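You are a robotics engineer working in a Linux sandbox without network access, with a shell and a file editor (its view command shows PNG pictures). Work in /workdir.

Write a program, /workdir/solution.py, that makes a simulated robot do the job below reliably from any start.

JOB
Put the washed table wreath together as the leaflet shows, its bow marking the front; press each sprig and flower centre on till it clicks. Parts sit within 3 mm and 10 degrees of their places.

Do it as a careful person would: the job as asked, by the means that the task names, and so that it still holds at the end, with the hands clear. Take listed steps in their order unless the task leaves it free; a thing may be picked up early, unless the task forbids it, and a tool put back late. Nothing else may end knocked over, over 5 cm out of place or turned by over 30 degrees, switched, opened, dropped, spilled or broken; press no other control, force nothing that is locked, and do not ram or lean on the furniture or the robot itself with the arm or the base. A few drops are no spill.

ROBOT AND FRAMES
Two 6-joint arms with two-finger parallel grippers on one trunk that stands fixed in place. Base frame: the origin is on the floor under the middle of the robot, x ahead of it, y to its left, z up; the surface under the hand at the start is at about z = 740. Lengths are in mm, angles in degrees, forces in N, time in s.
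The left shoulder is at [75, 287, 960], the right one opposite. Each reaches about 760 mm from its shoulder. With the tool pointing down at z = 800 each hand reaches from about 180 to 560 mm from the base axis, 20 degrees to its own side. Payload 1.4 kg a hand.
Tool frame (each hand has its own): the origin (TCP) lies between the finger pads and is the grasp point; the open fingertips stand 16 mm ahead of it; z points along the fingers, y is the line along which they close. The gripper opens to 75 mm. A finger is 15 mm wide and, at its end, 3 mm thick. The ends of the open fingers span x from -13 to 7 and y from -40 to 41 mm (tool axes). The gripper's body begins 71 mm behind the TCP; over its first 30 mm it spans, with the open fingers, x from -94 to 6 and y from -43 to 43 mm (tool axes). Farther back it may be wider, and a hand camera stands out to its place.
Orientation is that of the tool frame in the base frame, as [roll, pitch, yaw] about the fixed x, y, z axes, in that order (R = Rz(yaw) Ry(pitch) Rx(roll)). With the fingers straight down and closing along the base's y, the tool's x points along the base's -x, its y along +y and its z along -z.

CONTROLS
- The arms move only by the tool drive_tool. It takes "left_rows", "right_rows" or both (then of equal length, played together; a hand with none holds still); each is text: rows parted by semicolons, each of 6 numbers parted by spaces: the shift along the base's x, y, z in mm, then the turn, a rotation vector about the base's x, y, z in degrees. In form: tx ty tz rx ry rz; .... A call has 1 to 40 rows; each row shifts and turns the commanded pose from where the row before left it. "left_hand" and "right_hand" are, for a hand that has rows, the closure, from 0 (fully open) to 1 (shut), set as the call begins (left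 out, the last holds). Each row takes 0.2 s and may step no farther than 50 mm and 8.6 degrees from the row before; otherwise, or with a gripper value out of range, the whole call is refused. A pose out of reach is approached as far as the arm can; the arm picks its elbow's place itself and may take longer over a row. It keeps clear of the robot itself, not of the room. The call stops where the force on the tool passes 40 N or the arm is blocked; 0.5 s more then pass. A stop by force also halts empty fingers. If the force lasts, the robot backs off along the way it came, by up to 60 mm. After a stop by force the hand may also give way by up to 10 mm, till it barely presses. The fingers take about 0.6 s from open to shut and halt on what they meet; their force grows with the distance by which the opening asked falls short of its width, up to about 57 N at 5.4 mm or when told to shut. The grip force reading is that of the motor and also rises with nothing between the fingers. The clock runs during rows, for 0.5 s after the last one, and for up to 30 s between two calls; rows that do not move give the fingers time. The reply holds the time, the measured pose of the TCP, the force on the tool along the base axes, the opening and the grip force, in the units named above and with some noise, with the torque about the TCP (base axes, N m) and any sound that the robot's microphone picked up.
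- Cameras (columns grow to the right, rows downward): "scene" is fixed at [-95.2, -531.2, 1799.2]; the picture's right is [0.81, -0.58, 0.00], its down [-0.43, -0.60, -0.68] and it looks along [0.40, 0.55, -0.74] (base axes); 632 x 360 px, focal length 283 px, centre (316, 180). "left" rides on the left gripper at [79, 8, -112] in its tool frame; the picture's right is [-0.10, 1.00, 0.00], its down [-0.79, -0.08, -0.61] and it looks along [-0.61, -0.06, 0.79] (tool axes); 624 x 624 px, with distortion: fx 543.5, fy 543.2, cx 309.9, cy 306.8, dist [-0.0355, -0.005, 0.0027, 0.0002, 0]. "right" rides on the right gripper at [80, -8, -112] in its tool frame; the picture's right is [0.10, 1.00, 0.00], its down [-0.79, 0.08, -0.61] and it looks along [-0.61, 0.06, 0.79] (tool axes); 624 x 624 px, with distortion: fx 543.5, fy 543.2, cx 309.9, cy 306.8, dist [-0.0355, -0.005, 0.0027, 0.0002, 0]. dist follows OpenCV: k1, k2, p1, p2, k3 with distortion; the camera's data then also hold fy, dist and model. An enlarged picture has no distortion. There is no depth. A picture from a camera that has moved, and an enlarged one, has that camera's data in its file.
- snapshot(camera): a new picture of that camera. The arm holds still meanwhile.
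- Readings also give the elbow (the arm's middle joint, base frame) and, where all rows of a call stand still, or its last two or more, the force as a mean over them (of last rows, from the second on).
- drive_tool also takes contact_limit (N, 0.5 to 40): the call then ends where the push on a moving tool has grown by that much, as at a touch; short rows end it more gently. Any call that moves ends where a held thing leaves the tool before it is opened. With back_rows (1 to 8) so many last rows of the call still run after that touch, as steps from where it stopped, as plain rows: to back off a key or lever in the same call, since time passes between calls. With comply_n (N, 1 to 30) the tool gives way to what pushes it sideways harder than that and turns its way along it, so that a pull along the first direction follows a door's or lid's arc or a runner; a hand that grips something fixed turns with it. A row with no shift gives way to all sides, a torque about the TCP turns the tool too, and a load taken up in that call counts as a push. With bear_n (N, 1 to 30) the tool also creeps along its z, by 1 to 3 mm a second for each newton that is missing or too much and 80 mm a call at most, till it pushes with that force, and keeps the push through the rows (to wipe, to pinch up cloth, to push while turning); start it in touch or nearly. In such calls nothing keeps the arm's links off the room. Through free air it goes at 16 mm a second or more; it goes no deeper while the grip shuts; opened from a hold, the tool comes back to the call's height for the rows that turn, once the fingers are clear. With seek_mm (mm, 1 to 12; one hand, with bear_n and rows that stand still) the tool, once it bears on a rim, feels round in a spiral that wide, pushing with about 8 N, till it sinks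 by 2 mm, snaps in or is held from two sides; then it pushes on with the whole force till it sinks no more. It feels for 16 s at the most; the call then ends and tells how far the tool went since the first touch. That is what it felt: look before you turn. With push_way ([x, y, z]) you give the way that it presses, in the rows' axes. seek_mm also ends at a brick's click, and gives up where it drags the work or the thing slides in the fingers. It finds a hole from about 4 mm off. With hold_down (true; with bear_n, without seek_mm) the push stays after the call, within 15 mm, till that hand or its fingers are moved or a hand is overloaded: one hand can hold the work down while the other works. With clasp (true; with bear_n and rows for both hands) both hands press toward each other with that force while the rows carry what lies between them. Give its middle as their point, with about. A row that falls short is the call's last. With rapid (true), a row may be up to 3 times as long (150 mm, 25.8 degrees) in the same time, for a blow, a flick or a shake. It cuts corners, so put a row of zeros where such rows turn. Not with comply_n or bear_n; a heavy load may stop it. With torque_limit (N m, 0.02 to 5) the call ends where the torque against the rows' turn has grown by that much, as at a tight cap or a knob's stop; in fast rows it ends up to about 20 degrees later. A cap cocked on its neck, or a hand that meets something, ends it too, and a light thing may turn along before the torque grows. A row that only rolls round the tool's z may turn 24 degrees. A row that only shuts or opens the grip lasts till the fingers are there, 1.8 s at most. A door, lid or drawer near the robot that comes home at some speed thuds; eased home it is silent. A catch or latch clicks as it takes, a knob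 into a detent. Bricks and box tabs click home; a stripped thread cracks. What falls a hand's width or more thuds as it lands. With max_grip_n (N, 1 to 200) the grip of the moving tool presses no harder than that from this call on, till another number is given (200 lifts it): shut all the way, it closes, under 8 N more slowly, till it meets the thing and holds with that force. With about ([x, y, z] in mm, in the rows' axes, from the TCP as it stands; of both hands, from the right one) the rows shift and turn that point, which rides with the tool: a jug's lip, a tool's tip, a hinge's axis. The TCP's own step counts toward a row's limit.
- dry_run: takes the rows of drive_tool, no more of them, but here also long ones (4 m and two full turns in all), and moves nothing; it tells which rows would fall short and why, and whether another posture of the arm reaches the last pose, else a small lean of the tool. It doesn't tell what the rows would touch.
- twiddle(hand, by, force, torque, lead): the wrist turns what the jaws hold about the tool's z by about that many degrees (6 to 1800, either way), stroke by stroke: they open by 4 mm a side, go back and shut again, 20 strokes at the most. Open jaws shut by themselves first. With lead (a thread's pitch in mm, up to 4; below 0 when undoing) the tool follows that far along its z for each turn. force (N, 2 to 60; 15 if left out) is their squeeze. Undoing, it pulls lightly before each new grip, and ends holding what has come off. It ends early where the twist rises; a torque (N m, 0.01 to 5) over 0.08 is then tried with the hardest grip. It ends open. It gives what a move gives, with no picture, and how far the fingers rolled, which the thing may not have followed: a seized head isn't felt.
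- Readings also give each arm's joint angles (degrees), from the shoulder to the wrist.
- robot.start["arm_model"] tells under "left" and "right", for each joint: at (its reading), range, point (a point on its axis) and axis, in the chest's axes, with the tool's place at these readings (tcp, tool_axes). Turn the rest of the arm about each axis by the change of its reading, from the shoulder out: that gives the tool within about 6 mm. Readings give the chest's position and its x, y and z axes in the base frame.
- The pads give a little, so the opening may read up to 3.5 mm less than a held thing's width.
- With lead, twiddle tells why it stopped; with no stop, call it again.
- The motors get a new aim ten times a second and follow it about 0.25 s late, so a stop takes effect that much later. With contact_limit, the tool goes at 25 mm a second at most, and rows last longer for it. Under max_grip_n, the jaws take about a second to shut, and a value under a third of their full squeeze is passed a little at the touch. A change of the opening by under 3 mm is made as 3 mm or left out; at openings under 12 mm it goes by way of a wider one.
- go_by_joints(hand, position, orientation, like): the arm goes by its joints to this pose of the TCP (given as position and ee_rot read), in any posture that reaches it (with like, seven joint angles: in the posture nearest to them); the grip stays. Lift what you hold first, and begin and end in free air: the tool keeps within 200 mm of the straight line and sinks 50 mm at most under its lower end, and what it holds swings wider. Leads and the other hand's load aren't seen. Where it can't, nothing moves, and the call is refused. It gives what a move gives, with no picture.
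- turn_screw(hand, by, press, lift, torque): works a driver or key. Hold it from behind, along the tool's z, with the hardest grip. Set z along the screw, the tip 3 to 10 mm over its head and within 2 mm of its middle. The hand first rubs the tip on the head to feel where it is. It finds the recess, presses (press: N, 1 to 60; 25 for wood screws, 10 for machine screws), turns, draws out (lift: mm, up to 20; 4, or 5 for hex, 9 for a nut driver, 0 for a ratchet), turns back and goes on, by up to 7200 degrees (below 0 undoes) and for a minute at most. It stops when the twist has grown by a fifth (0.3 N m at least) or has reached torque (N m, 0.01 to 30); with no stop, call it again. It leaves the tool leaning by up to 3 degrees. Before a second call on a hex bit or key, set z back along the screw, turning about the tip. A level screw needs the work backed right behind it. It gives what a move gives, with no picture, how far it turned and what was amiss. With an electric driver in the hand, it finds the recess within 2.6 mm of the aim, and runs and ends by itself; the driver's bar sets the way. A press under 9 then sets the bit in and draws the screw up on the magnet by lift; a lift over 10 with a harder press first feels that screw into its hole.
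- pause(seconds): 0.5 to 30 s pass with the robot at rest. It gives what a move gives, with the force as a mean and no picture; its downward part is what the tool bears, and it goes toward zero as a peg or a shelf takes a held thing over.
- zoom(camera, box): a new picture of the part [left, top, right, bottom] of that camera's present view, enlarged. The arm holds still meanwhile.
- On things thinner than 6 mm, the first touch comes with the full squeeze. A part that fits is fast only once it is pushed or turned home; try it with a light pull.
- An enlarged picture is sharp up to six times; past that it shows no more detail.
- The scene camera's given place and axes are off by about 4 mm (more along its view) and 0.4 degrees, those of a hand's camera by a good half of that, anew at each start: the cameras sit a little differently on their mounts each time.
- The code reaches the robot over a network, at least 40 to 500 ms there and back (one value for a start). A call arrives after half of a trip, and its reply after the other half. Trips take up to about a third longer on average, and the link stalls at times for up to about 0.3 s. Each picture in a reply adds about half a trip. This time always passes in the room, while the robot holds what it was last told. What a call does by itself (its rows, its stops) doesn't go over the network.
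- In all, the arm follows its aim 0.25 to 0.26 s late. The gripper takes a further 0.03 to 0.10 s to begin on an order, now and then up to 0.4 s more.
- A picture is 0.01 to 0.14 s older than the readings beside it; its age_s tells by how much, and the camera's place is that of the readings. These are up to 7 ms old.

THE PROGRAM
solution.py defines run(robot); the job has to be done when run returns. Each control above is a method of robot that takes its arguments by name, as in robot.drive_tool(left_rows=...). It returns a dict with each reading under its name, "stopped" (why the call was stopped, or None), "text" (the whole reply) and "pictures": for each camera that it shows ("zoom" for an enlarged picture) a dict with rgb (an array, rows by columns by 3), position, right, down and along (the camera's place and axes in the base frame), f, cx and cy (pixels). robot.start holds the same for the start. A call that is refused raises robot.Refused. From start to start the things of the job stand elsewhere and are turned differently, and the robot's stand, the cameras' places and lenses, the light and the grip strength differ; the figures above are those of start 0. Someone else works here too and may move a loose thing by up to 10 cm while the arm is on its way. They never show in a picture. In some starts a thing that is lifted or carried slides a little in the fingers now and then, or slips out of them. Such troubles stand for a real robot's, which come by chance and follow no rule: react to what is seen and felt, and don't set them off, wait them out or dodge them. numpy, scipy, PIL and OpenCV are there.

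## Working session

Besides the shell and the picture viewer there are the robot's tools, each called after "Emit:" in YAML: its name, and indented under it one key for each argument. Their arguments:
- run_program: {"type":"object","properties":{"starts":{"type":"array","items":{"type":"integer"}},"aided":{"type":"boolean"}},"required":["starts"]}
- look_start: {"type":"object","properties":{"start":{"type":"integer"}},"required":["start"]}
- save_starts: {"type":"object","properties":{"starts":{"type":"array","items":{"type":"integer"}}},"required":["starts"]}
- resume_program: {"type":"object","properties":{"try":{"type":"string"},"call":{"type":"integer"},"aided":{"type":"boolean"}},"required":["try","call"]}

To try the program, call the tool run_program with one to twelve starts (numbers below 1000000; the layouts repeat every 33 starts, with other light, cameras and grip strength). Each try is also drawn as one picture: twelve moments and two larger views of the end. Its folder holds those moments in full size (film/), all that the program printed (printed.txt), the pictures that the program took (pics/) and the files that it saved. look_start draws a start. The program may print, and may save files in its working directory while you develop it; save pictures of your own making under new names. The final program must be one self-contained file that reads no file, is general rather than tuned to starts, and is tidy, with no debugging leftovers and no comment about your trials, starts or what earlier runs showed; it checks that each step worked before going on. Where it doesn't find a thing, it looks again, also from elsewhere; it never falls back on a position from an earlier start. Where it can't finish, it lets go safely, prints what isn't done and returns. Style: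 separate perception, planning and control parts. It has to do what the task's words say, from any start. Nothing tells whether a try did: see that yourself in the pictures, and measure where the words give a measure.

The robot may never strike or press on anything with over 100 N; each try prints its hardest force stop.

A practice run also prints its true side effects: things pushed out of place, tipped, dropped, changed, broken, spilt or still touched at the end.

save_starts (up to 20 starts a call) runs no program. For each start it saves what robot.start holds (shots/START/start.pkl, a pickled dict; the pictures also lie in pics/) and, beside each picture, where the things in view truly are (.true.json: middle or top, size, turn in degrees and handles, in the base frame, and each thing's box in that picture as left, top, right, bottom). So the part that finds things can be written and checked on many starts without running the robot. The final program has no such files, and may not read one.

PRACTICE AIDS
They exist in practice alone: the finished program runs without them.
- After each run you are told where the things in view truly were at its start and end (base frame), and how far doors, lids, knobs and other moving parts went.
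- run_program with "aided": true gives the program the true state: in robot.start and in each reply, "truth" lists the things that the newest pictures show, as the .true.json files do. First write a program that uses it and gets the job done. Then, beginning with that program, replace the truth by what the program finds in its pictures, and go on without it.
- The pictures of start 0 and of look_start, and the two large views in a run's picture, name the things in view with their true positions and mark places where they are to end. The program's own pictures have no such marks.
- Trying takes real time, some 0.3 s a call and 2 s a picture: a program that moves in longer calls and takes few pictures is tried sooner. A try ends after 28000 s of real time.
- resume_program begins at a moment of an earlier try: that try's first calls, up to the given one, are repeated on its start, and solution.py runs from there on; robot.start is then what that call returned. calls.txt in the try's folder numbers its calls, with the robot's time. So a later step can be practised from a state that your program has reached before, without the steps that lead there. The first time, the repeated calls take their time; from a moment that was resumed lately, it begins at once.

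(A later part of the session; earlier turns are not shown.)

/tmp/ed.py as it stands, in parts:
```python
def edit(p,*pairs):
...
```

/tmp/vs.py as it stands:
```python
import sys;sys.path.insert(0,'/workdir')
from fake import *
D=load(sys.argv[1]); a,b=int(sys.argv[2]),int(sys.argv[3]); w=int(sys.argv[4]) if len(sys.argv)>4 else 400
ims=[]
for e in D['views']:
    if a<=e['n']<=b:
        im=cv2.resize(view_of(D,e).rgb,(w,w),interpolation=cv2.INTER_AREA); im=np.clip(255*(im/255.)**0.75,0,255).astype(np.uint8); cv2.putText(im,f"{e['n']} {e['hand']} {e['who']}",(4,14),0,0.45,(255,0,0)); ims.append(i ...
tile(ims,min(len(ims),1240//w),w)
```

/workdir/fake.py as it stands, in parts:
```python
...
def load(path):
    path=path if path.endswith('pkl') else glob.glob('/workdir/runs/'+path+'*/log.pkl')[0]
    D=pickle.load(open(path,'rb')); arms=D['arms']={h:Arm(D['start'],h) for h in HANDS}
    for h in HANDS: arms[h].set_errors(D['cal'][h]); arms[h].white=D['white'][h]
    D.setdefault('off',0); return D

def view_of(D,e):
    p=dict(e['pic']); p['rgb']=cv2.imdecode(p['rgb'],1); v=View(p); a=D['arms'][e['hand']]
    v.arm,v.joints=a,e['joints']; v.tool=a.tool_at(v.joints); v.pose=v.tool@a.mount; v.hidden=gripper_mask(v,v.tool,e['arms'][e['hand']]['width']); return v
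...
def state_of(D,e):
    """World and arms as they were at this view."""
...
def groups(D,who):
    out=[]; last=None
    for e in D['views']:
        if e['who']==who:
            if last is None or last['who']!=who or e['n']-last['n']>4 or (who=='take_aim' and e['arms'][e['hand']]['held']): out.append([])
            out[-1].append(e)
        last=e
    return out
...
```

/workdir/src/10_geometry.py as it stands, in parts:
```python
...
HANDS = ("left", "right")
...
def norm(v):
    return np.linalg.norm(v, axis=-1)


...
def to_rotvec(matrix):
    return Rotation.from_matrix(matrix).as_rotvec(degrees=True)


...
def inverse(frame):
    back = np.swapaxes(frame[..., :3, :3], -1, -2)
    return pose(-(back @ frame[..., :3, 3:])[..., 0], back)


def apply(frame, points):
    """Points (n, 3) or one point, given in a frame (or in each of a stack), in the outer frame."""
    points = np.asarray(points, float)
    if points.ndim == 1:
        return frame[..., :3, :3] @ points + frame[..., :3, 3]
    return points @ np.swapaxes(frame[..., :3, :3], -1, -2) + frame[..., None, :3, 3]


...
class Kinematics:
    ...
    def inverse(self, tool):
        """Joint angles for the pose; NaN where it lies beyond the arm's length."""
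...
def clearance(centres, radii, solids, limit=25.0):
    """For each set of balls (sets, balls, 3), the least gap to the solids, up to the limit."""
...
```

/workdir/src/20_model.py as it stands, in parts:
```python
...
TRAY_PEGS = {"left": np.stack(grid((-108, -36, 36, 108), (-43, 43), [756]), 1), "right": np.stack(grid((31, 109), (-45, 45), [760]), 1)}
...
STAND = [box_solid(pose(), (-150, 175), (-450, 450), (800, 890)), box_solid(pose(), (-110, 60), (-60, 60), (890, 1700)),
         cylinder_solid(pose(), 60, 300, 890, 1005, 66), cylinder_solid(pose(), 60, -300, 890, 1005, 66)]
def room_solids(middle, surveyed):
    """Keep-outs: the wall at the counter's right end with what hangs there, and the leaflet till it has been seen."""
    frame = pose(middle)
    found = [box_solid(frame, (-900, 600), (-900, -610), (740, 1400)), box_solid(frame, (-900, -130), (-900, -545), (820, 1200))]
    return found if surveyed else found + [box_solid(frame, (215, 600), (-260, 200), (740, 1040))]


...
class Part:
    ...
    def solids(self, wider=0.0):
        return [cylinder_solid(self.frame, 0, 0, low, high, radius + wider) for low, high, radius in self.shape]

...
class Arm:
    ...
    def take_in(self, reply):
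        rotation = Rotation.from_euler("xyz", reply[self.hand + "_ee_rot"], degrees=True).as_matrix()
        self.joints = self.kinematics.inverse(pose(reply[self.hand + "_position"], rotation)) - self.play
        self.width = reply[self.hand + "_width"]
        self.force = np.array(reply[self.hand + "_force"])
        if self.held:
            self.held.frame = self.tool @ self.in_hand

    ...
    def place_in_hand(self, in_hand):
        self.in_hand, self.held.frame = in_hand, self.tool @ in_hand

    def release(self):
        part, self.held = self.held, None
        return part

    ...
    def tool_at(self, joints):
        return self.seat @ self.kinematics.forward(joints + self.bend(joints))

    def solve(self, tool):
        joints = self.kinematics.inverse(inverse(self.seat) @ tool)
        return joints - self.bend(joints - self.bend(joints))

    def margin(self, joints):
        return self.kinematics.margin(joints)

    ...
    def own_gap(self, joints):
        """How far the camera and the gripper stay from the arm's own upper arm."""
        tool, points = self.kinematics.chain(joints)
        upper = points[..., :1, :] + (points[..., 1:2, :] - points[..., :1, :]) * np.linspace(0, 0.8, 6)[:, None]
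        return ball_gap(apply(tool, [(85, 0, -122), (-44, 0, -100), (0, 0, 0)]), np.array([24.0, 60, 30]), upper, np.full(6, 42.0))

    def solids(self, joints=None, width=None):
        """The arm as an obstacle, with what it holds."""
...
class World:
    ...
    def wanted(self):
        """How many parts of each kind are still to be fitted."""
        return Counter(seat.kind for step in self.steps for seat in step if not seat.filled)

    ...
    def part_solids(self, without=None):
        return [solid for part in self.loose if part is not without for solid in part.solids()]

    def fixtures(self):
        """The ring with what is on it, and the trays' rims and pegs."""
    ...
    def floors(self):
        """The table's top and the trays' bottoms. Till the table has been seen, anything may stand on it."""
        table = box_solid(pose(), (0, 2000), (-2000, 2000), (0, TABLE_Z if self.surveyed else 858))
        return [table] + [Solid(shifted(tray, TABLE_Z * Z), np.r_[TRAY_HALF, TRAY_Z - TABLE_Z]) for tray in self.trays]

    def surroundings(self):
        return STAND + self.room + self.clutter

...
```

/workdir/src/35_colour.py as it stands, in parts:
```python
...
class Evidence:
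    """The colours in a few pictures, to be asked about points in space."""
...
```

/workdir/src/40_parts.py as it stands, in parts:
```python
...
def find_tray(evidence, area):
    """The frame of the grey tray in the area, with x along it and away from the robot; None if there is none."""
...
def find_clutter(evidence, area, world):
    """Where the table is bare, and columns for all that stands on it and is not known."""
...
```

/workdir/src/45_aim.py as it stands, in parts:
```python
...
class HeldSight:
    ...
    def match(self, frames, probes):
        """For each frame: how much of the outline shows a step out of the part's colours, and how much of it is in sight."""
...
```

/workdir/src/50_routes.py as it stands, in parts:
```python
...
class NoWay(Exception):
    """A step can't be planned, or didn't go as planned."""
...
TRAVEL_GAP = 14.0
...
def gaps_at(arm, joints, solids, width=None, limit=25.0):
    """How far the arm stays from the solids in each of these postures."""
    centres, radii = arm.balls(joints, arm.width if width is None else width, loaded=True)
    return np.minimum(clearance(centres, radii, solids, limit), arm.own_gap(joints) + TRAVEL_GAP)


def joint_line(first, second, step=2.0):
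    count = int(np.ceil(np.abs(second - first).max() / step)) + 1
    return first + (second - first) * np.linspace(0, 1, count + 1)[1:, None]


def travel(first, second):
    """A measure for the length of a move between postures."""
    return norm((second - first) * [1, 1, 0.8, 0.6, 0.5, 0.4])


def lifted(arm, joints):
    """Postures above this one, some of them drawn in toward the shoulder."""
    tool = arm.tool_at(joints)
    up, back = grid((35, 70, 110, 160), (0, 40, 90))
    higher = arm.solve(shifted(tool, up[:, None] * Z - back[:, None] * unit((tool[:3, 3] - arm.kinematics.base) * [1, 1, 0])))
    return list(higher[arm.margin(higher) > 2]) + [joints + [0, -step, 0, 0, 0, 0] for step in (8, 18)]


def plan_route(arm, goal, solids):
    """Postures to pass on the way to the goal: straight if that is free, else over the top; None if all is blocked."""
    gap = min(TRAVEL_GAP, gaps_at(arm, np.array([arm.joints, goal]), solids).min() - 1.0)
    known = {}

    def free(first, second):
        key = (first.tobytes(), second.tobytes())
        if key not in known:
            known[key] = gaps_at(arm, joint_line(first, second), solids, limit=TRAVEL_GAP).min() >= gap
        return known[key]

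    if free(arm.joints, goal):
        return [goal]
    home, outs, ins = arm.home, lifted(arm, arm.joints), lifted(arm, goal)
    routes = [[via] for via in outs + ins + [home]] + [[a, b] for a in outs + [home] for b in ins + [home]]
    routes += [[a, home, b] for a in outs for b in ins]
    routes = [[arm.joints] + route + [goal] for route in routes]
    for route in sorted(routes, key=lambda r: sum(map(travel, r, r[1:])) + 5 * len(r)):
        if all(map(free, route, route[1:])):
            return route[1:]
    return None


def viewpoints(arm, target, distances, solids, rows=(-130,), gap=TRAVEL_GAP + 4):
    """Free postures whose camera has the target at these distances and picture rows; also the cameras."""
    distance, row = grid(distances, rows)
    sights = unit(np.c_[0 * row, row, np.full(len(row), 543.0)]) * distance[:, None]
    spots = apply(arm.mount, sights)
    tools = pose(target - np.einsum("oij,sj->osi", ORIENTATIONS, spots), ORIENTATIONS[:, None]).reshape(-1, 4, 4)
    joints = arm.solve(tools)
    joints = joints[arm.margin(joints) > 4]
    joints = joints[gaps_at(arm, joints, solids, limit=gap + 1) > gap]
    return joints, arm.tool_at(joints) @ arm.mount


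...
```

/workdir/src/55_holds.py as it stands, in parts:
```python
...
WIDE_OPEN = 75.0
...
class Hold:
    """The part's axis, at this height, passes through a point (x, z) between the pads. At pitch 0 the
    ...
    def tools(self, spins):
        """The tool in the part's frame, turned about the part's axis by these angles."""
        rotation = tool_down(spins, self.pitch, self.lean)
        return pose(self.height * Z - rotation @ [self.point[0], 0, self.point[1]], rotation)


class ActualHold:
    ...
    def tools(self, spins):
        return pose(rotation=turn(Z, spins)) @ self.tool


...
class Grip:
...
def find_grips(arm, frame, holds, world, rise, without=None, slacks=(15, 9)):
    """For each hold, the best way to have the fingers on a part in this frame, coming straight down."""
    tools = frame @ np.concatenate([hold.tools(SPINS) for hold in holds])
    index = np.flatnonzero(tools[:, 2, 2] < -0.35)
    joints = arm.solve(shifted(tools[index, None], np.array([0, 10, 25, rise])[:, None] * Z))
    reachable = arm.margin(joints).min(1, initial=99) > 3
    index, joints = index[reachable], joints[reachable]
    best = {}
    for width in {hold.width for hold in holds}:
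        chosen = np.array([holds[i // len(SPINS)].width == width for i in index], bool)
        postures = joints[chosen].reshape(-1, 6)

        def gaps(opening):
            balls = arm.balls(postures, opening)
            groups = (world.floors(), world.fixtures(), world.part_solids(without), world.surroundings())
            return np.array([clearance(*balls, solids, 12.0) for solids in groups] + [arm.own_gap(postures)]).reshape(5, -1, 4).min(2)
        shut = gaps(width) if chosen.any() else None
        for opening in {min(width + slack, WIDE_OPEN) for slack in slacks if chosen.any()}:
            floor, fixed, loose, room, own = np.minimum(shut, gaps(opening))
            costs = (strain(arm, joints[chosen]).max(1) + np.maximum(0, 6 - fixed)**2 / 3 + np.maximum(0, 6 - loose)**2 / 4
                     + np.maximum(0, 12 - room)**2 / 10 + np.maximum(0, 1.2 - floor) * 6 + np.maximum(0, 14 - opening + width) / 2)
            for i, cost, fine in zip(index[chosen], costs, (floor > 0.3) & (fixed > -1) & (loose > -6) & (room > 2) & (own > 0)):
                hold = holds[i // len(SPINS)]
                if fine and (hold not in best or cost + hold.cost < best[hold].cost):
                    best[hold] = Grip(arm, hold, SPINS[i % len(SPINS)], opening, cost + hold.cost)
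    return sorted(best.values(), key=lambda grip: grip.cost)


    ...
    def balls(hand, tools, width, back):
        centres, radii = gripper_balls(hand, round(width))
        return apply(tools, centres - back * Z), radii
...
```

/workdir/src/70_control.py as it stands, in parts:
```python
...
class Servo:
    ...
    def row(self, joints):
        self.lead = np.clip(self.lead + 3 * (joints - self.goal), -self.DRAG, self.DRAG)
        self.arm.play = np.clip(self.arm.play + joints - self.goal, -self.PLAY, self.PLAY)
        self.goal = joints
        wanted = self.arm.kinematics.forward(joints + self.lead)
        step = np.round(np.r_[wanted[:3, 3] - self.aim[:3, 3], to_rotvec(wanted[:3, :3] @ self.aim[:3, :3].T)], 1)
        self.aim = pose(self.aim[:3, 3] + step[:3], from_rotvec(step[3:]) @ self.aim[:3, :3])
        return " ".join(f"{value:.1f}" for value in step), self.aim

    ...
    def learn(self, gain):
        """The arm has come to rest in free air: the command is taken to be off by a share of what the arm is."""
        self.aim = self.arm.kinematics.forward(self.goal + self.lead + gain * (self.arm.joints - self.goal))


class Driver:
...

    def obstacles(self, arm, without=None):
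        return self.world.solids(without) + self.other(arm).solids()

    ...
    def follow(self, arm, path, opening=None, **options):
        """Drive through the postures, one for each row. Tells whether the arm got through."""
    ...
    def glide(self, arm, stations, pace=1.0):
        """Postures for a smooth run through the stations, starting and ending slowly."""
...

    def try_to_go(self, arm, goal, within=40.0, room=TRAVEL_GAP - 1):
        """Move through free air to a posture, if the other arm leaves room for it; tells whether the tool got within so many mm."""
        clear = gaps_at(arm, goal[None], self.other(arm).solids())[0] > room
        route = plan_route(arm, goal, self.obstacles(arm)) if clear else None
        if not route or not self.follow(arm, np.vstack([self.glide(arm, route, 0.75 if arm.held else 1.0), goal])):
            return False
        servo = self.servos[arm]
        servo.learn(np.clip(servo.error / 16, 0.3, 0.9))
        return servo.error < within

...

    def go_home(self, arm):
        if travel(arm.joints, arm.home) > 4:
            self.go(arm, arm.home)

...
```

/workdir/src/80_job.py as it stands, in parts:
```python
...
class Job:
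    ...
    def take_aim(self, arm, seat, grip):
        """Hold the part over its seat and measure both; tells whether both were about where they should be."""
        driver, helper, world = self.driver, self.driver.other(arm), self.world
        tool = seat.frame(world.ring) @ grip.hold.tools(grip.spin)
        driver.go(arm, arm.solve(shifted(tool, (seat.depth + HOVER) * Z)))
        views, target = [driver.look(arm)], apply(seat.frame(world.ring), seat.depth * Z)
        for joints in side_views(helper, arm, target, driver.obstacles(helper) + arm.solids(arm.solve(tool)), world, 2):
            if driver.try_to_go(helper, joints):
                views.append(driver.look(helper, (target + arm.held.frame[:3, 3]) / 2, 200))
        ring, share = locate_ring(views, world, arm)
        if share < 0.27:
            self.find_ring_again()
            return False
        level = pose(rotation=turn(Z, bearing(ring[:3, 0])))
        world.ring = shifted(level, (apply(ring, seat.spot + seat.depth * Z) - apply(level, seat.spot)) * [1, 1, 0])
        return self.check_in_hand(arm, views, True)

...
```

View /tmp/m1.png

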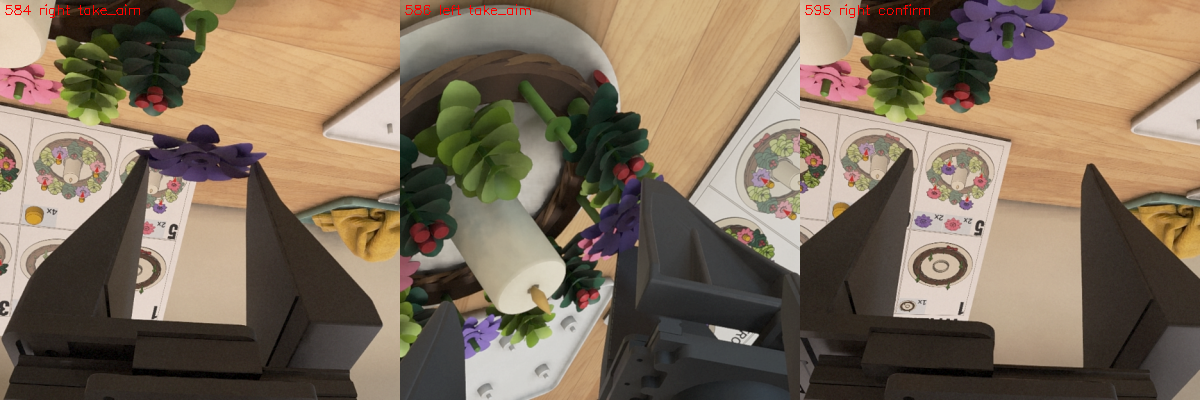

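```bash
cd /workdir && cat >> fake.py <<'E'
def world_at(D,n):
    """World (with trays and clutter of the last survey) and arms after call n."""
    e=[e for e in D['views'] if e['n']<=n][-1]; W,_=state_of(D,e)
    sv=[]
    for x in D['views']:
        if x['n']<=n and x['who']=='survey': sv=(sv if sv and x['n']-sv[-1]['n']<6 else [])+[x]
    first=[x for x in D['views'] if x['who']=='survey'][0]; W.middle=first['ring'][:3,3]; x,y,_=W.middle
    S,_=state_of(D,[q for q in D['views'] if q['n']>sv[-1]['n']][0] if D['views'][-1]['n']>sv[-1]['n'] else sv[-1]); S.ring=sv[-1]['ring']
    views=[[view_of(D,q) for q in sv if q['hand']==h] for h in HANDS]; sides=((y+130,y+580),(y-580,y-130))
    trays={h:find_tray(Evidence(o),((x-200,x+400),s)) for h,o,s in zip(HANDS,views,sides)}
    W.trays=S.trays=[t for t in trays.values() if t is not None]; W.tray_pegs=S.tray_pegs=[p for h,t in trays.items() if t is not None for p in apply(t,TRAY_PEGS[h])]
    W.bare,W.clutter=find_clutter(Evidence(views[0]+views[1]),((x-200,x+400),(y-580,y+580)),S); W.room=room_solids(W.middle,True)
    state_of(D,e)
    r=[c for c in D['calls'] if c[0]<=n and 'left_position' in c[2]][-1][2]
    for a in D['arms'].values(): a.take_in(r)
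    return W
E
cat > /tmp/a.py <<'E'
import sys;sys.path.insert(0,'/workdir')
from fake import *
def show(a,o,W,js):
    for nm,s in (('floor',W.floors()),('fix',W.fixtures()),('loose',W.part_solids()),('stand',STAND),('room',W.room),('clutter',W.clutter),('other',o.solids())):
        g=clearance(*a.balls(js,a.width,True),s)
        if g.min()<20: print('  ',nm,g[:24])
    g=a.own_gap(js)
    if g.min()<6: print('   own',g[:24])
D=load('021_start14'); L,R=D['arms'].values()
W=world_at(D,595); print('14/595'); show(R,L,W,R.joints[None])
W=world_at(D,632); print('14/632'); show(R,L,W,joint_line(R.joints,R.home)); print(R.joints,R.home)
D=load('021_start13'); L,R=D['arms'].values()
W=world_at(D,242); R.held,R.hold=L.release(),Hold(32,22,-90,(0,8)); R.place_in_hand(inverse(R.hold.tools(0.)))
print('13/242 left'); show(L,R,W,joint_line(L.joints,L.home))
for j in lifted(L,L.joints)[::3]: print(' up'); show(L,R,W,joint_line(L.joints,j))
print('13/242 right'); show(R,L,W,joint_line(R.joints,R.home))
E
python3 /tmp/a.py
```

```text
14/595
   other [-7.7]
14/632
   room [ 11.    6.2   1.3  -3.6  -8.5 -13.4 -18.3 -20.  -16.1 -12.2  -8.2  -4.2  -0.2   4.    8.2  12.4  16.7  21.   25.   25.   25.   25.   25.   25. ]
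[ -5.8   9.7  79.1  74.6  98.2 -81.7] [  9.6  -5.  108.3  74.5  90.7  -6.4]
13/242 left
   other [ 1.  -6.1 -8.1 -3.4  0.9  4.8  8.4 11.7 14.7 17.7 20.5 23.  25.  25.  25.  25.  25.  25.  25.  25.  25.  25. ]
 up
   other [ 1.7 -4.6 -8.3 -4.3 -2.   2.1]
 up
   other [ 7.2  6.6  7.  12.1 19.9 25.  25.  25.  25.  25. ]
13/242 right
   fix [25.  25.  25.  25.  25.  25.  18.9 12.6 10.3  9.5  9.9  8.4  9.1 10.9 13.7 20.6 25.  25.  25.  25.  25.  25.  25.  25. ]
   other [ -1.6 -11.2 -17.  -15.5 -16.6 -16.9 -18.5 -20.  -21.6 -23.5 -23.1 -20.6 -17.9 -15.8 -13.5 -10.8  -7.9  -4.9  -5.4  -3.9  -0.6   5.3  13.6  22.7]
```

```bash
cd /workdir && cat /tmp/ed.py && cp -r src old/src_021 && cat > /tmp/e1.py <<'E'
exec(open('/tmp/ed.py').read())
edit('src/50_routes.py',
(('def plan_route(', 'def viewpoints('), '''class Passage:
    """The free air for one arm between two postures. Only close to an end, and only toward
    a group of solids that is near at that end, may the way be tighter than usual."""

    def __init__(self, arm, goal, groups):
        self.arm, self.ends, self.groups = arm, np.array([arm.joints, goal]), groups
        self.tightest, self.known = self.gaps(self.ends) - 1.0, {}

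    def gaps(self, joints):
        balls = self.arm.balls(joints, self.arm.width, loaded=True)
        return np.stack([clearance(*balls, solids, TRAVEL_GAP) for solids in self.groups] + [self.arm.own_gap(joints) + TRAVEL_GAP], -1)

    def free(self, first, second):
        key = frozenset((first.tobytes(), second.tobytes()))
        if key not in self.known:
            postures = joint_line(first, second)
            away = np.maximum(travel(postures[:, None], self.ends) - 8, 0)
            self.known[key] = (self.gaps(postures) >= (self.tightest + away[..., None]).min(1).clip(max=TRAVEL_GAP)).all()
        return self.known[key]

    def plain_route(self):
        """Postures to pass, the goal last: straight if that is free, else over the top; None if both are blocked."""
        start, goal = self.ends
        if self.free(start, goal):
            return [goal]
        home, outs, ins = self.arm.home, lifted(self.arm, start), lifted(self.arm, goal)
        routes = [[via] for via in outs + ins + [home]] + [[a, b] for a in outs + [home] for b in ins + [home]]
        routes = [[start] + route + [goal] for route in routes + [[a, home, b] for a in outs for b in ins]]
        routes.sort(key=lambda route: sum(map(travel, route, route[1:])) + 5 * len(route))
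        return next((route[1:] for route in routes if all(map(self.free, route, route[1:]))), None)

    def winding_route(self):
        """A route found by growing trees of random steps from both ends till they meet; None if they don't."""
        rng, trees = np.random.default_rng(0), [[[end]] for end in self.ends]

        def nearest(tree, joints):
            return min(tree, key=lambda branch: travel(branch[-1], joints))
        for side in (0, 1) * 400:
            wish = (self.ends[side] + self.arm.home) / 2 + 35 * rng.normal(size=6)
            branch = nearest(trees[side], wish)
            step = branch[-1] + (wish - branch[-1]) * rng.uniform(4, 16) / travel(branch[-1], wish)
            if self.arm.margin(step) > 2 and self.free(branch[-1], step):
                trees[side].append(branch + [step])
                if self.free(step, nearest(trees[1 - side], step)[-1]):
                    return self.shortened(nearest(trees[0], step) + nearest(trees[1], step)[::-1])
        return None

    def shortened(self, route):
        kept = [0]
        while kept[-1] < len(route) - 1:
            kept.append(next(index for index in range(len(route) - 1, 0, -1) if self.free(route[kept[-1]], route[index])))
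        return [route[index] for index in kept[1:]]


'''))
edit('src/20_model.py',
(('    def surroundings(self):', None), '''    def groups(self, without=None):
        """All solids, as the floors, the fixtures, the loose parts and the surroundings."""
        return [self.floors(), self.fixtures(), self.part_solids(without), STAND + self.room + self.clutter]

    def solids(self):
        return sum(self.groups(), [])
'''))
edit('src/55_holds.py',
('''    best = {}
    for width in''','''    best, groups = {}, world.groups(without)
    for width in'''),
('''            groups = (world.floors(), world.fixtures(), world.part_solids(without), world.surroundings())
''',''),
('''        shut = gaps(width) if chosen.any() else None
        for opening in {min(width + slack, WIDE_OPEN) for slack in slacks if chosen.any()}:
            floor, fixed, loose, room, own = np.minimum(shut, gaps(opening))
''','''        if not chosen.any():
            continue
        shut = gaps(width)
        shut[3] = np.minimum(shut[3], clearance(*arm.balls(joints[chosen, -1], WIDE_OPEN), groups[3], 12.0) + 3)
        for opening in {min(width + slack, WIDE_OPEN) for slack in slacks}:
            floor, fixed, loose, room, own = np.minimum(shut, gaps(opening))
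'''))
edit('src/70_control.py',
('''        step = np.round(np.r_[wanted[:3, 3] - self.aim[:3, 3], to_rotvec(wanted[:3, :3] @ self.aim[:3, :3].T)], 1)
''','''        step = np.r_[wanted[:3, 3] - self.aim[:3, 3], to_rotvec(wanted[:3, :3] @ self.aim[:3, :3].T)]
        step = np.round(step / max(1.0, norm(step[:3]) / 49, norm(step[3:]) / 8.4), 1)
'''),
('''    def obstacles(self, arm, without=None):
        return self.world.solids(without) + self.other(arm).solids()''','''    def obstacles(self, arm):
        return self.world.solids() + self.other(arm).solids()'''),
(('    def try_to_go(','    def go_home('),'''    def try_to_go(self, arm, goal, within=40.0, room=TRAVEL_GAP - 1, winding=False):
        """Move through free air to a posture, if the other arm leaves room for it; tells whether the tool got within so many mm."""
        other, servo = self.other(arm).solids(), self.servos[arm]
        if gaps_at(arm, goal[None], other)[0] <= room:
            return False
        passage = Passage(arm, goal, self.world.groups() + [other])
        route = passage.plain_route() or (winding and passage.winding_route())
        if not route or not self.follow(arm, np.vstack([self.glide(arm, route, 0.75 if arm.held or len(route) > 3 else 1.0), goal])):
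            return False
        servo.learn(np.clip(servo.error / 16, 0.3, 0.9))
        return servo.error < within

    def go(self, arm, goal, room=TRAVEL_GAP - 1):
        """Move to a posture; the other arm makes way if it has to and is empty."""
        other = self.other(arm)
        outward = np.array([-1.0, 0, 0, 0, 0, 0]) * other.kinematics.signs * np.sign(-other.kinematics.base[1])
        for swing in (0, 30, 50, 50):
            if self.try_to_go(arm, goal, 16.0, room, winding=swing > 0):
                return
            if not other.held and travel(other.joints, other.home + swing * outward) > 4:
                self.try_to_go(other, other.home + swing * outward, winding=True)
        raise NoWay(f"the {arm.hand} arm didn't get where it was sent")

'''))
edit('src/80_job.py',
("driver.obstacles(helper) + arm.solids(arm.solve(tool)), world, 2)","world.solids() + arm.solids(width=WIDE_OPEN) + arm.solids(arm.solve(tool)), world, 2)"))
E
python3 /tmp/e1.py; grep -n "surroundings\|plan_route\|solids(without" src/*.py dev.py | cut -c1-140
```

```text
def edit(p,*pairs):
    p='/workdir/'+p; s=open(p).read()
    for a,b in pairs:
        if isinstance(a,tuple):
            i=s.index(a[0]); j=s.index(a[1],i) if a[1] else len(s); s=s[:i]+b+s[j:]
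        else:
            assert s.count(a)==1,(p,a,s.count(a)); s=s.replace(a,b)
    open(p,'w').write(s)
src/20_model.py:331:        """All solids, as the floors, the fixtures, the loose parts and the surroundings."""
src/20_model.py:332:        return [self.floors(), self.fixtures(), self.part_solids(without), STAND + self.room + self.clutter]
```

```bash
cd /workdir && cat > /tmp/a.py <<'E'
import sys;sys.path.insert(0,'/workdir')
from fake import *
def test(tag,a,o,W,goal):
    t=time.time(); P=Passage(a,goal,W.groups()+[o.solids()]); r=P.plain_route(); t1=time.time(); w=P.winding_route()
    print(tag,'tight',P.tightest[0],'plain',r and len(r),round(t1-t,1),'winding',w and len(w),round(time.time()-t1,1))
    for route in (r,w):
        if route: print('   mins',P.gaps(np.vstack([joint_line(p,q) for p,q in zip([a.joints]+route,route)])).min(0), [a.tool_at(j)[:3,3].round() for j in route])
D=load('021_start14'); L,R=D['arms'].values()
W=world_at(D,595); test('14/595',R,L,W,[e for e in D['views'] if e['n']==597][0]['joints'])
W=world_at(D,632); test('14/632',R,L,W,R.home)
D=load('021_start13'); L,R=D['arms'].values()
W=world_at(D,242); R.held,R.hold=L.release(),Hold(32,22,-90,(0,8)); R.place_in_hand(inverse(R.hold.tools(0.)))
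test('13 left',L,R,W,L.home); test('13 right',R,L,W,R.home)
E
python3 /tmp/a.py
```

```text
14/595 tight [ 13.   13.   13.   13.   -8.7 272.7] plain 2 0.0 winding 2 0.0
   mins [ 14.   14.   14.   14.   -4.2 194.8] [array([448., 153., 967.]), array([ 493., -377.,  814.])]
   mins [ 14.   14.   14.   14.    3.8 194.2] [array([471., 127., 911.]), array([ 493., -377.,  814.])]
14/632 tight [ 13.  13.  13.  13.  13. 204.] plain None 0.1 winding 3 0.0
   mins [14.  14.  14.  14.  14.  66.6] [array([ 448., -363., 1051.]), array([ 287., -263., 1002.]), array([ 270., -270.,  985.])]
13 left tight [ 13.   13.   13.   13.    6.9 108.6] plain None 0.0 winding 2 0.0
   mins [14.  14.  14.  14.  11.7 63.9] [array([ 433.,  172., 1025.]), array([270., 300., 985.])]
13 right tight [ 13.   13.   13.   13.    7.  295.2] plain None 0.1 winding 3 0.5
   mins [14.  14.  14.  14.   9.8 65.3] [array([306.,  97., 874.]), array([ 222., -241., 1011.]), array([ 270., -270.,  985.])]
```

```bash
cd /workdir && python3 /tmp/sumr.py 021_start15 021_start16 021_start17 021_start18 021_start19 021_start2 | cut -c1-190 | head -90
```

```text
== 021_start15
94 t253 berry [435.7 321.6 760.3] ly l h22p-90a8 c1 o47 ['h49p15a8'] r c3 
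    press 142 True True r p10 c11 [15.1]f2 [4.2]f1 [2.8]f1 [1.8]f6 [-1.3]f17* [4.0]f-2
142 t366 berry [359.4 393.7 759.4] ly l h22p-105a8 c1 o47 ['h49p15a8'] r c3 
    press 190 True True r p18 c12 [16.7]f2 [8.2]f1 [2.6]f0 [1.8]f5 [-1.6]f18* [2.6]f-1
190 t476 berry [550.3 400.3 760.2] ly l h49p-45a8 c6 o41 ['h22p-120a8', 'h49p15a8'] l c3 
    inhand 206 0.6 False [-0.6 0.2 -0.6] tilt 113 -> [-14.4 5.3 -4.8] tilt 113 [9. -2.2 -12.6] 3.4
    inhand 216 0.57 False [-10. 14.3 0.4] tilt 97 -> [3.8 5.7 -1.] tilt 97 [-15.4 -0.3 -3.1] 3.3
    inhand 226 0.55 False [-6.2 4.4 6.5] tilt 7 -> [-0.8 0.9 0.4] tilt 7 [-6.8 -3.5 8.] 5.8
    aim 226 False (1, 3) (2, 0.89) dseat [0.1 0.7]
    press 254 True True l p10 c11 [17.3]f1 [6.7]f-0 [2.1]f0 [1.3]f5 [-1.6]f17* [3.2]f0
254 t637 berry [530. 253.6 758.9] ly l h22p90a8 c5 o41 [] l c2 STAGE
    set_down 271 [332.3 -77.8 755.5] [-0.7 -0.7 0.]
271 t685 berry [310.8 -99.4 755.5] ly r h22p-90a8 c0 o47 ['h49p30a8'] l c3 
    press 322 True True l p26 c13 [15.2]f2 [6.2]f-0 [2.5]f-1 [1.4]f3 [-2.7]f16* [1.9]f-2
322 t804 leaf [452.3 270.9 758.9] ly l h22p-75a8 c0 o47 ['h49p15a8'] r c3 
    press 370 True True r p18 c12 [17.8]f3 [7.3]f1 [2.7]f2 [1.8]f5 [-1.8]f18* [1.8]f-1
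370 t917 leaf [492.8 360.1 759.3] ly l h22p-90a8 c0 o47 ['h49p15a8'] r c3 
    press 419 True True r p18 c12 [15.0]f1 [6.6]f-0 [2.5]f1 [2.0]f5 [-1.2]f19* [2.8]f-2
419 t1035 leaf [327.9 310.4 759.3] ly l h22p-90a8 c1 o47 ['h49p30a8'] r c3 
    press 468 True True r p26 c18 [21.2]f1 [7.2]f-0 [2.9]f1 [2.6]f5 [-2.8]f16* [3.5]f-2
468 t1148 leaf [692.5 318. 755.8] ly l h22p-45a8 c1 o47 ['h49p45a8'] r c6 
    press 519 True True l p26 c19 [15.7]f1 [5.8]f0 [2.1]f-0 [1.6]f3 [-2.0]f18* [2.8]f-2
595 t1458 purple [545.9 -260.3 758.1] up r h2p10a16 c2 o63 [] r c3 STAGE
    set_down 609 [300.8 -149.4 740.] [0. 0. 1.]
634 t1560 centre [505.8 -451.1 748.] up r h4p10a16 c0 o33 [] r c9 
    press 671 True True r p10 c11 [15.2]f2 [7.1]f0 [1.8]f1 [1.4]f4 [-1.7]f19* [3.3]f-1
671 t1645 centre [571.3 -441.6 748.2] up r h5p20a16 c1 o33 [] r c10 
    press 708 True True r p18 c14 [14.0]f2 [6.0]f-0 [2.3]f0 [2.0]f7 [-2.0]f17* [2.6]f-1
708 t1726 centre [388. -328.2 750.9] up r h5p20a16 c1 o33 [] r c10 
    press 742 True True r p18 c14 [17.8]f-0 [5.2]f1 [2.6]f0 [1.2]f5 [-2.8]f18* [4.8]f-2
742 t1798 centre [362. -449.4 747.3] up r h6p38a16 c2 o33 [] r c13 
    press 778 True True l p26 c19 [15.7]f2 [5.0]f-1 [1.9]f-0 [1.3]f4 [-3.1]f16* [2.4]f-1
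== 021_start16
95 t267 berry [445.9 396.7 774.5] up l h49p15a8 c0 o47 [] l c3 
    engage 123 True [ n9 9 13.4]f0 [2.3 -0.3 14.6]f-0 [2.3 0.3 6.5]f2 [2.2 0.4 0.3]f3
    press 139 True True l p10 c11 [15.6]f2 [5.8]f-1 [2.8]f-0 [2.0]f4 [-2.0]f17* [2.5]f-0
139 t373 berry [590.7 482.6 774.5] up l h49p30a8 c0 o47 [] l c3 
    engage 170 True [ n13 5.2]f-0 [-3.5 1.2 13.0]f0 [-0.9 -0.5 7.2]f0 [0.2 -0.6 1.7]f1
    press 186 True True l p26 c15 [12.4]f1 [6.9]f-0 [2.9]f0 [2.2]f6 [-4.1]f18* [4.3]f-2
186 t488 berry [476.9 361. 760.2] ly l h49p90a8 c0 o47 ['h22p-120a8', 'h49p15a8'] l c3 
    inhand 224 0.48 True [-2.3 0.7 7.] tilt 2 -> [-1.8 0.7 0.6] tilt 2 [-0.1 0.7 6.6] 2.7
    press 245 True True l p18 c14 [8.8]f-1 [7.3]f-1 [3.1]f0 [1.6]f6 [-3.7]f16* [2.8]f-2
245 t634 berry [567.6 570.6 755.8] ly l h30p7a9L-90 c6 o75.0 [] l c5 STAGE
    set_down 262 [366.4 18.5 755.5] [-0.7 -0.7 0.]
262 t702 berry [344.8 -3.1 755.5] ly r h22p-90a8 c0 o47 ['h49p45a8'] l c5 
    ! call 293 ['engage', 'land'] {'left hand out of reach, approached as far as the arm can': 'row 2 (row 2: the arm would meet the other arm; short by 3.0 mm and 1.0 degre
    engage 293 False  n2  engage 293 False [0.8 0.6 13.5]f1 [-1.6 -1.2 13.9]f-2!
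    ! call 303 ['engage', 'land'] {'left hand out of reach, approached as far as the arm can': 'row 2 (row 2: the arm would meet the other arm; short by 4.0 mm and 3.0 degre
    engage 303 False  n1  engage 303 False [-3.6 -3.6 19.4]f-1!
    ! call 313 ['engage', 'land'] {'left hand out of reach, approached as far as the arm can': 'row 2 (row 2: the arm would meet the other arm; short by 5.0 mm and 3.0 degre
    engage 313 False  n1  engage 313 False [-3.8 -0.6 14.4]f-2!
    ! call 324 ['engage', 'land'] {'left hand out of reach, approached as far as the arm can': 'row 2 (row 2: the arm would meet the other arm; short by 4.0 mm and 1.0 degre
    engage 324 False  n2  engage 324 False [0.3 -1.3 18.4]f1 [-1.6 -0.6 14.0]f0!
    ! call 335 ['engage', 'land'] {'left hand out of reach, approached as far as the arm can': 'row 2 (row 2: the arm would meet the other arm; short by 4.0 mm and 2.0 degre
    engage 335 False  n2  engage 335 False [-0.0 -1.0 16.9]f0 [-3.2 -1.9 13.7]f-1!
    XX 336 run_errand NoWay a berry part didn't go on
    set_down 342 [344.8 46.9 740.] [0. 0. 1.]
342 t919 berry [344.8 46.9 770.5] up l h49p45a8 c0 o47 [] l c5 
    ! call 378 ['press_home', 'bear_down'] {'heard': 'snap', 'stopped in row 8 (left hand)': 'the arm was blocked (hand on something outside); the commanded pose is now the 
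    press 381 True True l p35 c23 [5.2]f1 [6.9]f1 [3.2]f1 [1.6]f4 [3.3]f0*! [1.7]f1
381 t1014 leaf [374.9 394.8 775.9] up l h49p0a8 c0 o47 [] l c3 
    press 419 True True l p10 c13 [17.8]f2 [6.7]f1 [2.5]f1 [1.9]f4 [-2.7]f18* [2.4]f-1
419 t1104 leaf [457.5 463.5 759.9] ly l h22p-90a8 c0 o47 ['h49p30a8'] r c3 
    press 471 True True r p26 c14 [16.9]f2 [6.4]f-2 [1.7]f-1 [1.1]f6 [-4.2]f19* [1.1]f-1
471 t1228 leaf [572.4 393.3 759.3] ly l h49p90a8 c4 o41 ['h22p-150a8', 'h49p30a8'] l c3 
    engage 519 True [ n9 .3 13.3]f-1 [0.4 1.4 15.8]f2 [0.3 0.4 5.7]f0 [0.6 0.3 0.3]f4
    press 535 True True l p26 c15 [12.9]f1 [5.3]f0 [2.8]f2 [1.5]f3 [-5.1]f16* [2.4]f-1
535 t1388 leaf [680.4 423.8 755.4] ly l h36p137a8L-15 c2 o53 [] l c3 STAGE
    set_down 551 [344.8 -22.6 755.5] [-0. -1. 0.]
551 t1450 leaf [344.8 -53.1 755.5] ly r h22p-90a8 c0 o47 ['h49p45a8'] l c7 
    look False [-6.4 6.8 -0.2] [0.2 0.1 0.3] tilt 90
558 t1469 leaf [338.4 -46.3 755.3] ly r h22p-105a8 c2 o47 ['h49p45a8'] l c7 
    ! call 601 ['press_home', 'bear_down'] {'heard': 'snap', 'stopped in row 8 (left hand)': 'the arm was blocked (hand on something outside); the commanded pose is now the 
    press 604 True True l p35 c24 [5.2]f-0 [6.5]f-1 [2.6]f-1 [2.1]f5 [3.4]f1*! [1.5]f2
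604 t1579 pink [598.7 -237.4 758.1] up r h0p38a16 c2 o63 [] r c7 
    ! call 622 ['engage', 'land'] {'right hand out of reach, approached as far as the arm can': 'row 1 (row 1: the arm would meet the other arm; short by 6.0 mm and 1.0 degr
    engage 622 False  n1  engage 622 False [-3.5 1.5 15.1]f-0!
    ! call 623 ['fit_on', 'shift', 'line'] {'right hand out of reach, approached as far as the arm can': 'row 1 (row 1: the arm would meet the other arm; short by 17.0 mm an
    ! call 632 ['engage', 'land'] {'right hand out of reach, approached as far as the arm can': 'row 2 (row 2: the arm would meet the other arm; short by 1.0 mm and 3.0 degr
    engage 632 False  n1  engage 632 False [-5.4 1.1 18.0]f-1!
694 t1809 purple [520.6 -244.8 757.6] up r h2p10a16 c2 o63 [] r c3 STAGE
    set_down 709 [344.8 -3.1 740.] [0. 0. 1.]
737 t1922 centre [464.7 -228. 750.9] up r h5p30a16 c1 o33 [] r c11 
    press 774 True True r p26 c14 [12.5]f2 [7.0]f0 [1.3]f0 [0.5]f5 [-4.7]f16* [1.1]f-0
774 t2011 centre [429.4 -238.1 751.1] up r h6p38a16 c2 o33 [] r c14 
    ! call 806 ['press_home', 'bear_down'] {'heard': 'snap', 'stopped in row 8 (left hand)': 'the arm was blocked (hand on something outside); the commanded pose is now the 
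    press 809 True True l p35 c27 [14.9]f2 [6.4]f0 [2.4]f-0 [1.0]f4 [3.2]f1*! [0.7]f-0
809 t2096 centre [438.2 -374.3 747.6] up r h6p45a16 c3 o33 [] r c20 
    XX 818 run_errand NoWay the centre part can't be fitted as it is held
```

```bash
cd /workdir && grep -E "press|!" runs/021_start69/notes.txt | tail -12 | cut -c1-230; cat > /tmp/pr.py <<'E'
import sys,re,glob,pickle,numpy as np
np.set_printoptions(precision=1,suppress=True,linewidth=200)
rows=[]
for f in sorted(glob.glob('/workdir/runs/02[01]*/notes.txt')):
    for l in open(f):
        m=re.match(r'\s+press (\d+) (\w+) (\w+) (\w) p(-?\d+) c(\d+) (.*)',l)
        if m:
            fs=re.findall(r'f(-?\d+)(\*?)(!?)',m.group(7)); rows.append((int(m.group(5)),m.group(2)=='True',[int(a) for a,s,x in fs if s],any(x for a,s,x in fs),max([int(a) for a,s,x in fs] or [0]),f.split('/')[3]))
for p in sorted({r[0] for r in rows}):
    R=[r for r in rows if r[0]==p]; fc=[r[2][0] for r in R if r[2] and not r[3]]
    print(p,len(R),'clicked',sum(r[1] for r in R),'blocked',sum(r[3] for r in R),'force at click',np.percentile(fc,[0,50,90,100]) if fc else '', [(r[5],r[4]) for r in R if not r[1]][:6])
E
python3 /tmp/pr.py
```

```text
   press 484 True True l p10 c11 [-0.6 -0.7 15.5]f1 [-0.9 -0.7 6.1]f0 [1.6 -0.9 3.2]f2 [1.5 -1.4 2.9]f5 [4.3 -3.0 1.2]f18* [0.4 -0.7 2.3]f-2
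      ! call 565 ['press_home', 'bear_down'] {'stopped in row 2 (left hand)': 'the arm was blocked (hand on something outside); the commanded pose is now the measured one'}
   press 568 False True l p26 c15 [4.6 -1.0 3.2]f5 [5.3 -2.8 0.2]f16 [3.3 -1.7 -1.5]f21 [0.5 -1.4 -6.1]f25 [9.8 -2.1 0.1]f1! [4.6 -1.0 0.0]f-1
      ! call 577 ['press_home', 'bear_down'] {'stopped in row 3 (left hand)': 'the arm was blocked (hand on something outside); the commanded pose is now the measured one'}
   press 580 False True l p35 c17 [0.4 -0.4 7.4]f0 [2.7 0.1 3.5]f1 [1.9 -0.1 3.0]f5 [1.2 1.2 -1.1]f18 [6.8 -1.0 1.9]f1! [2.9 1.3 1.0]f-0
      ! call 590 ['press_home', 'bear_down'] {'stopped in row 3 (left hand)': 'the arm was blocked (hand on something outside); the commanded pose is now the measured one'}
   press 593 False True l p35 c16 [2.8 1.1 3.8]f1 [2.3 1.4 3.1]f5 [-0.7 3.2 -0.7]f18 [-3.2 3.4 -3.5]f23 [7.9 -0.8 3.1]f2! [1.0 0.8 3.2]f2
      ! call 603 ['press_home', 'bear_down'] {'stopped in row 3 (left hand)': 'the arm was blocked (hand on something outside); the commanded pose is now the measured one'}
   press 606 False True l p35 c16 [0.6 1.0 5.4]f0 [3.2 0.8 3.5]f1 [3.9 0.6 2.5]f5 [2.0 2.5 -1.0]f16 [10.4 -0.9 3.4]f-0! [2.2 3.7 0.9]f-1
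      ! call 615 ['press_home', 'bear_down'] {'stopped in row 3 (left hand)': 'the arm was blocked (hand on something outside); the commanded pose is now the measured one'}
   press 618 False True l p35 c16 [-2.8 0.1 4.3]f-0 [2.0 0.3 4.0]f2 [1.8 0.7 3.0]f5 [0.5 2.8 -0.4]f17 [8.1 -0.7 3.2]f-0! [1.5 3.1 1.4]f2
    if sum('XX' in n for n in DEV['notes']) > 12 or DEV['time'] > 3000 or max(job.pressed.values(), default=0) > 4: raise SystemError('dev guard')
-10 1 clicked 1 blocked 0 force at click [19. 19. 19. 19.] []
10 82 clicked 79 blocked 2 force at click [14. 17. 18. 19.] [('020_start68', 8), ('020_start74', 12), ('021_start69', 30)]
18 96 clicked 95 blocked 0 force at click [14. 17. 18. 21.] [('020_start74', 26)]
26 70 clicked 68 blocked 2 force at click [15. 17. 18. 22.] [('020_start69', 24), ('021_start69', 25)]
35 19 clicked 13 blocked 14 force at click [16. 18. 18. 18.] [('020_start69', 16), ('021_start16', 4), ('021_start69', 18), ('021_start69', 23), ('021_start69', 16), ('021_start69', 17)]
```

```bash
cd /workdir && grep -n -E "ERRAND|aim|inhand|engage|press|!|REFIND|XX" runs/021_start69/notes.txt | sed -n '/ERRAND 4[3-9]/,$p' | head -22 | cut -c1-250;  grep -E "press.*False" runs/021_start69/notes.txt | head -1 | cut -c1-250; python3 /tmp/vs.py 021_start69 525 612 310; python3 - <<'E'
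import pickle
D=pickle.load(open('/workdir/runs/021_start69/log.pkl','rb'))
for e in D['views']:
    if e['n']>520 and e['who']=='confirm': print(e['n'],[(t['centre'],t['tilt']) for t in e['truth'] if t['name']=='leaf sprig' and abs(t['centre'][0]-562)<25 and abs(t['centre'][1]-180)<25],[t['centre'] for t in e['truth'] if t['name']=='wreath ring'], e['ring'][:2,3].round(1))
E
```

```text
82:ERRAND 484 t1059 leaf [631.5 428.5 760.4] ly l h30p7a9L90 c6 o75.0 [] l c5 STAGE
86:ERRAND 501 t1109 leaf [367.8  -1.8 755.5] ly r h22p135a8 c0 o47 ['h49p30a8'] l c4 
89:   inhand 518 0.64 True est-true [ 0.2  3.  -0.9] tilt 64 -> est-true [ 0.2  3.  -0.9] tilt 64 [0. 0. 0.] 0.0
91:   inhand 530 0.6 True est-true [3.9 0.5 4.2] tilt 1 -> est-true [3.1 0.2 0.8] tilt 1 [2.2 0.1 2.6] 0.4
92:   aim 530 True (2, 1) (3, 0.72) dseat [ 1.9 -0.3]
93:   engage 549 True [-0.2 -1.5 12.4]f-0 [0.7 -1.3 15.2]f1 [-1.0 1.1 13.3]f0 [0.3 -0.3 10.9]f1 [2.0 -1.6 16.2]f1 [-0.5 0.0 11.8]f-0 [-0.3 -0.4 14.5]f0 [0.0 -0.0 10.5]f2 [2.9 -0.1 16.0]f1 [1.3 0.7 11.3]f-1 [1.0 -0.2 11.3]f1 [-0.3 -1.5 12.4]f0 [-0.0 -
94:      ! call 565 ['press_home', 'bear_down'] {'stopped in row 2 (left hand)': 'the arm was blocked (hand on something outside); the commanded pose is now the measured one'}
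95:   press 568 False True l p26 c15 [4.6 -1.0 3.2]f5 [5.3 -2.8 0.2]f16 [3.3 -1.7 -1.5]f21 [0.5 -1.4 -6.1]f25 [9.8 -2.1 0.1]f1! [4.6 -1.0 0.0]f-1
96:      ! call 577 ['press_home', 'bear_down'] {'stopped in row 3 (left hand)': 'the arm was blocked (hand on something outside); the commanded pose is now the measured one'}
97:   press 580 False True l p35 c17 [0.4 -0.4 7.4]f0 [2.7 0.1 3.5]f1 [1.9 -0.1 3.0]f5 [1.2 1.2 -1.1]f18 [6.8 -1.0 1.9]f1! [2.9 1.3 1.0]f-0
98:      ! call 590 ['press_home', 'bear_down'] {'stopped in row 3 (left hand)': 'the arm was blocked (hand on something outside); the commanded pose is now the measured one'}
99:   press 593 False True l p35 c16 [2.8 1.1 3.8]f1 [2.3 1.4 3.1]f5 [-0.7 3.2 -0.7]f18 [-3.2 3.4 -3.5]f23 [7.9 -0.8 3.1]f2! [1.0 0.8 3.2]f2
100:      ! call 603 ['press_home', 'bear_down'] {'stopped in row 3 (left hand)': 'the arm was blocked (hand on something outside); the commanded pose is now the measured one'}
101:   press 606 False True l p35 c16 [0.6 1.0 5.4]f0 [3.2 0.8 3.5]f1 [3.9 0.6 2.5]f5 [2.0 2.5 -1.0]f16 [10.4 -0.9 3.4]f-0! [2.2 3.7 0.9]f-1
102:      ! call 615 ['press_home', 'bear_down'] {'stopped in row 3 (left hand)': 'the arm was blocked (hand on something outside); the commanded pose is now the measured one'}
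103:   press 618 False True l p35 c16 [-2.8 0.1 4.3]f-0 [2.0 0.3 4.0]f2 [1.8 0.7 3.0]f5 [0.5 2.8 -0.4]f17 [8.1 -0.7 3.2]f-0! [1.5 3.1 1.4]f2
114:    if sum('XX' in n for n in DEV['notes']) > 12 or DEV['time'] > 3000 or max(job.pressed.values(), default=0) > 4: raise SystemError('dev guard')
   press 149 False True l p10 c11 [-0.2 0.7 3.4]f3 [3.1 -1.2 1.3]f18 [3.3 0.3 0.9]f23 [1.6 0.9 -0.8]f28 [0.3 1.6 -5.3]f30 [1.1 1.0 4.3]f-1
553 [([561.0, 179.0, 798.0], 0)] [[487.0, 227.0, 779.0]] [498.2 222.7]
557 [([561.0, 179.0, 798.0], 0)] [[487.0, 227.0, 779.0]] [498.2 222.7]
571 [([561.0, 180.0, 798.0], 0)] [[487.0, 227.0, 779.0]] [498.2 222.7]
583 [([561.0, 180.0, 798.0], 0)] [[487.0, 227.0, 779.0]] [498.2 222.7]
597 [([561.0, 180.0, 798.0], 0)] [[487.0, 227.0, 779.0]] [498.2 222.7]
609 [([561.0, 180.0, 798.0], 0)] [[487.0, 227.0, 779.0]] [498.2 222.7]
```

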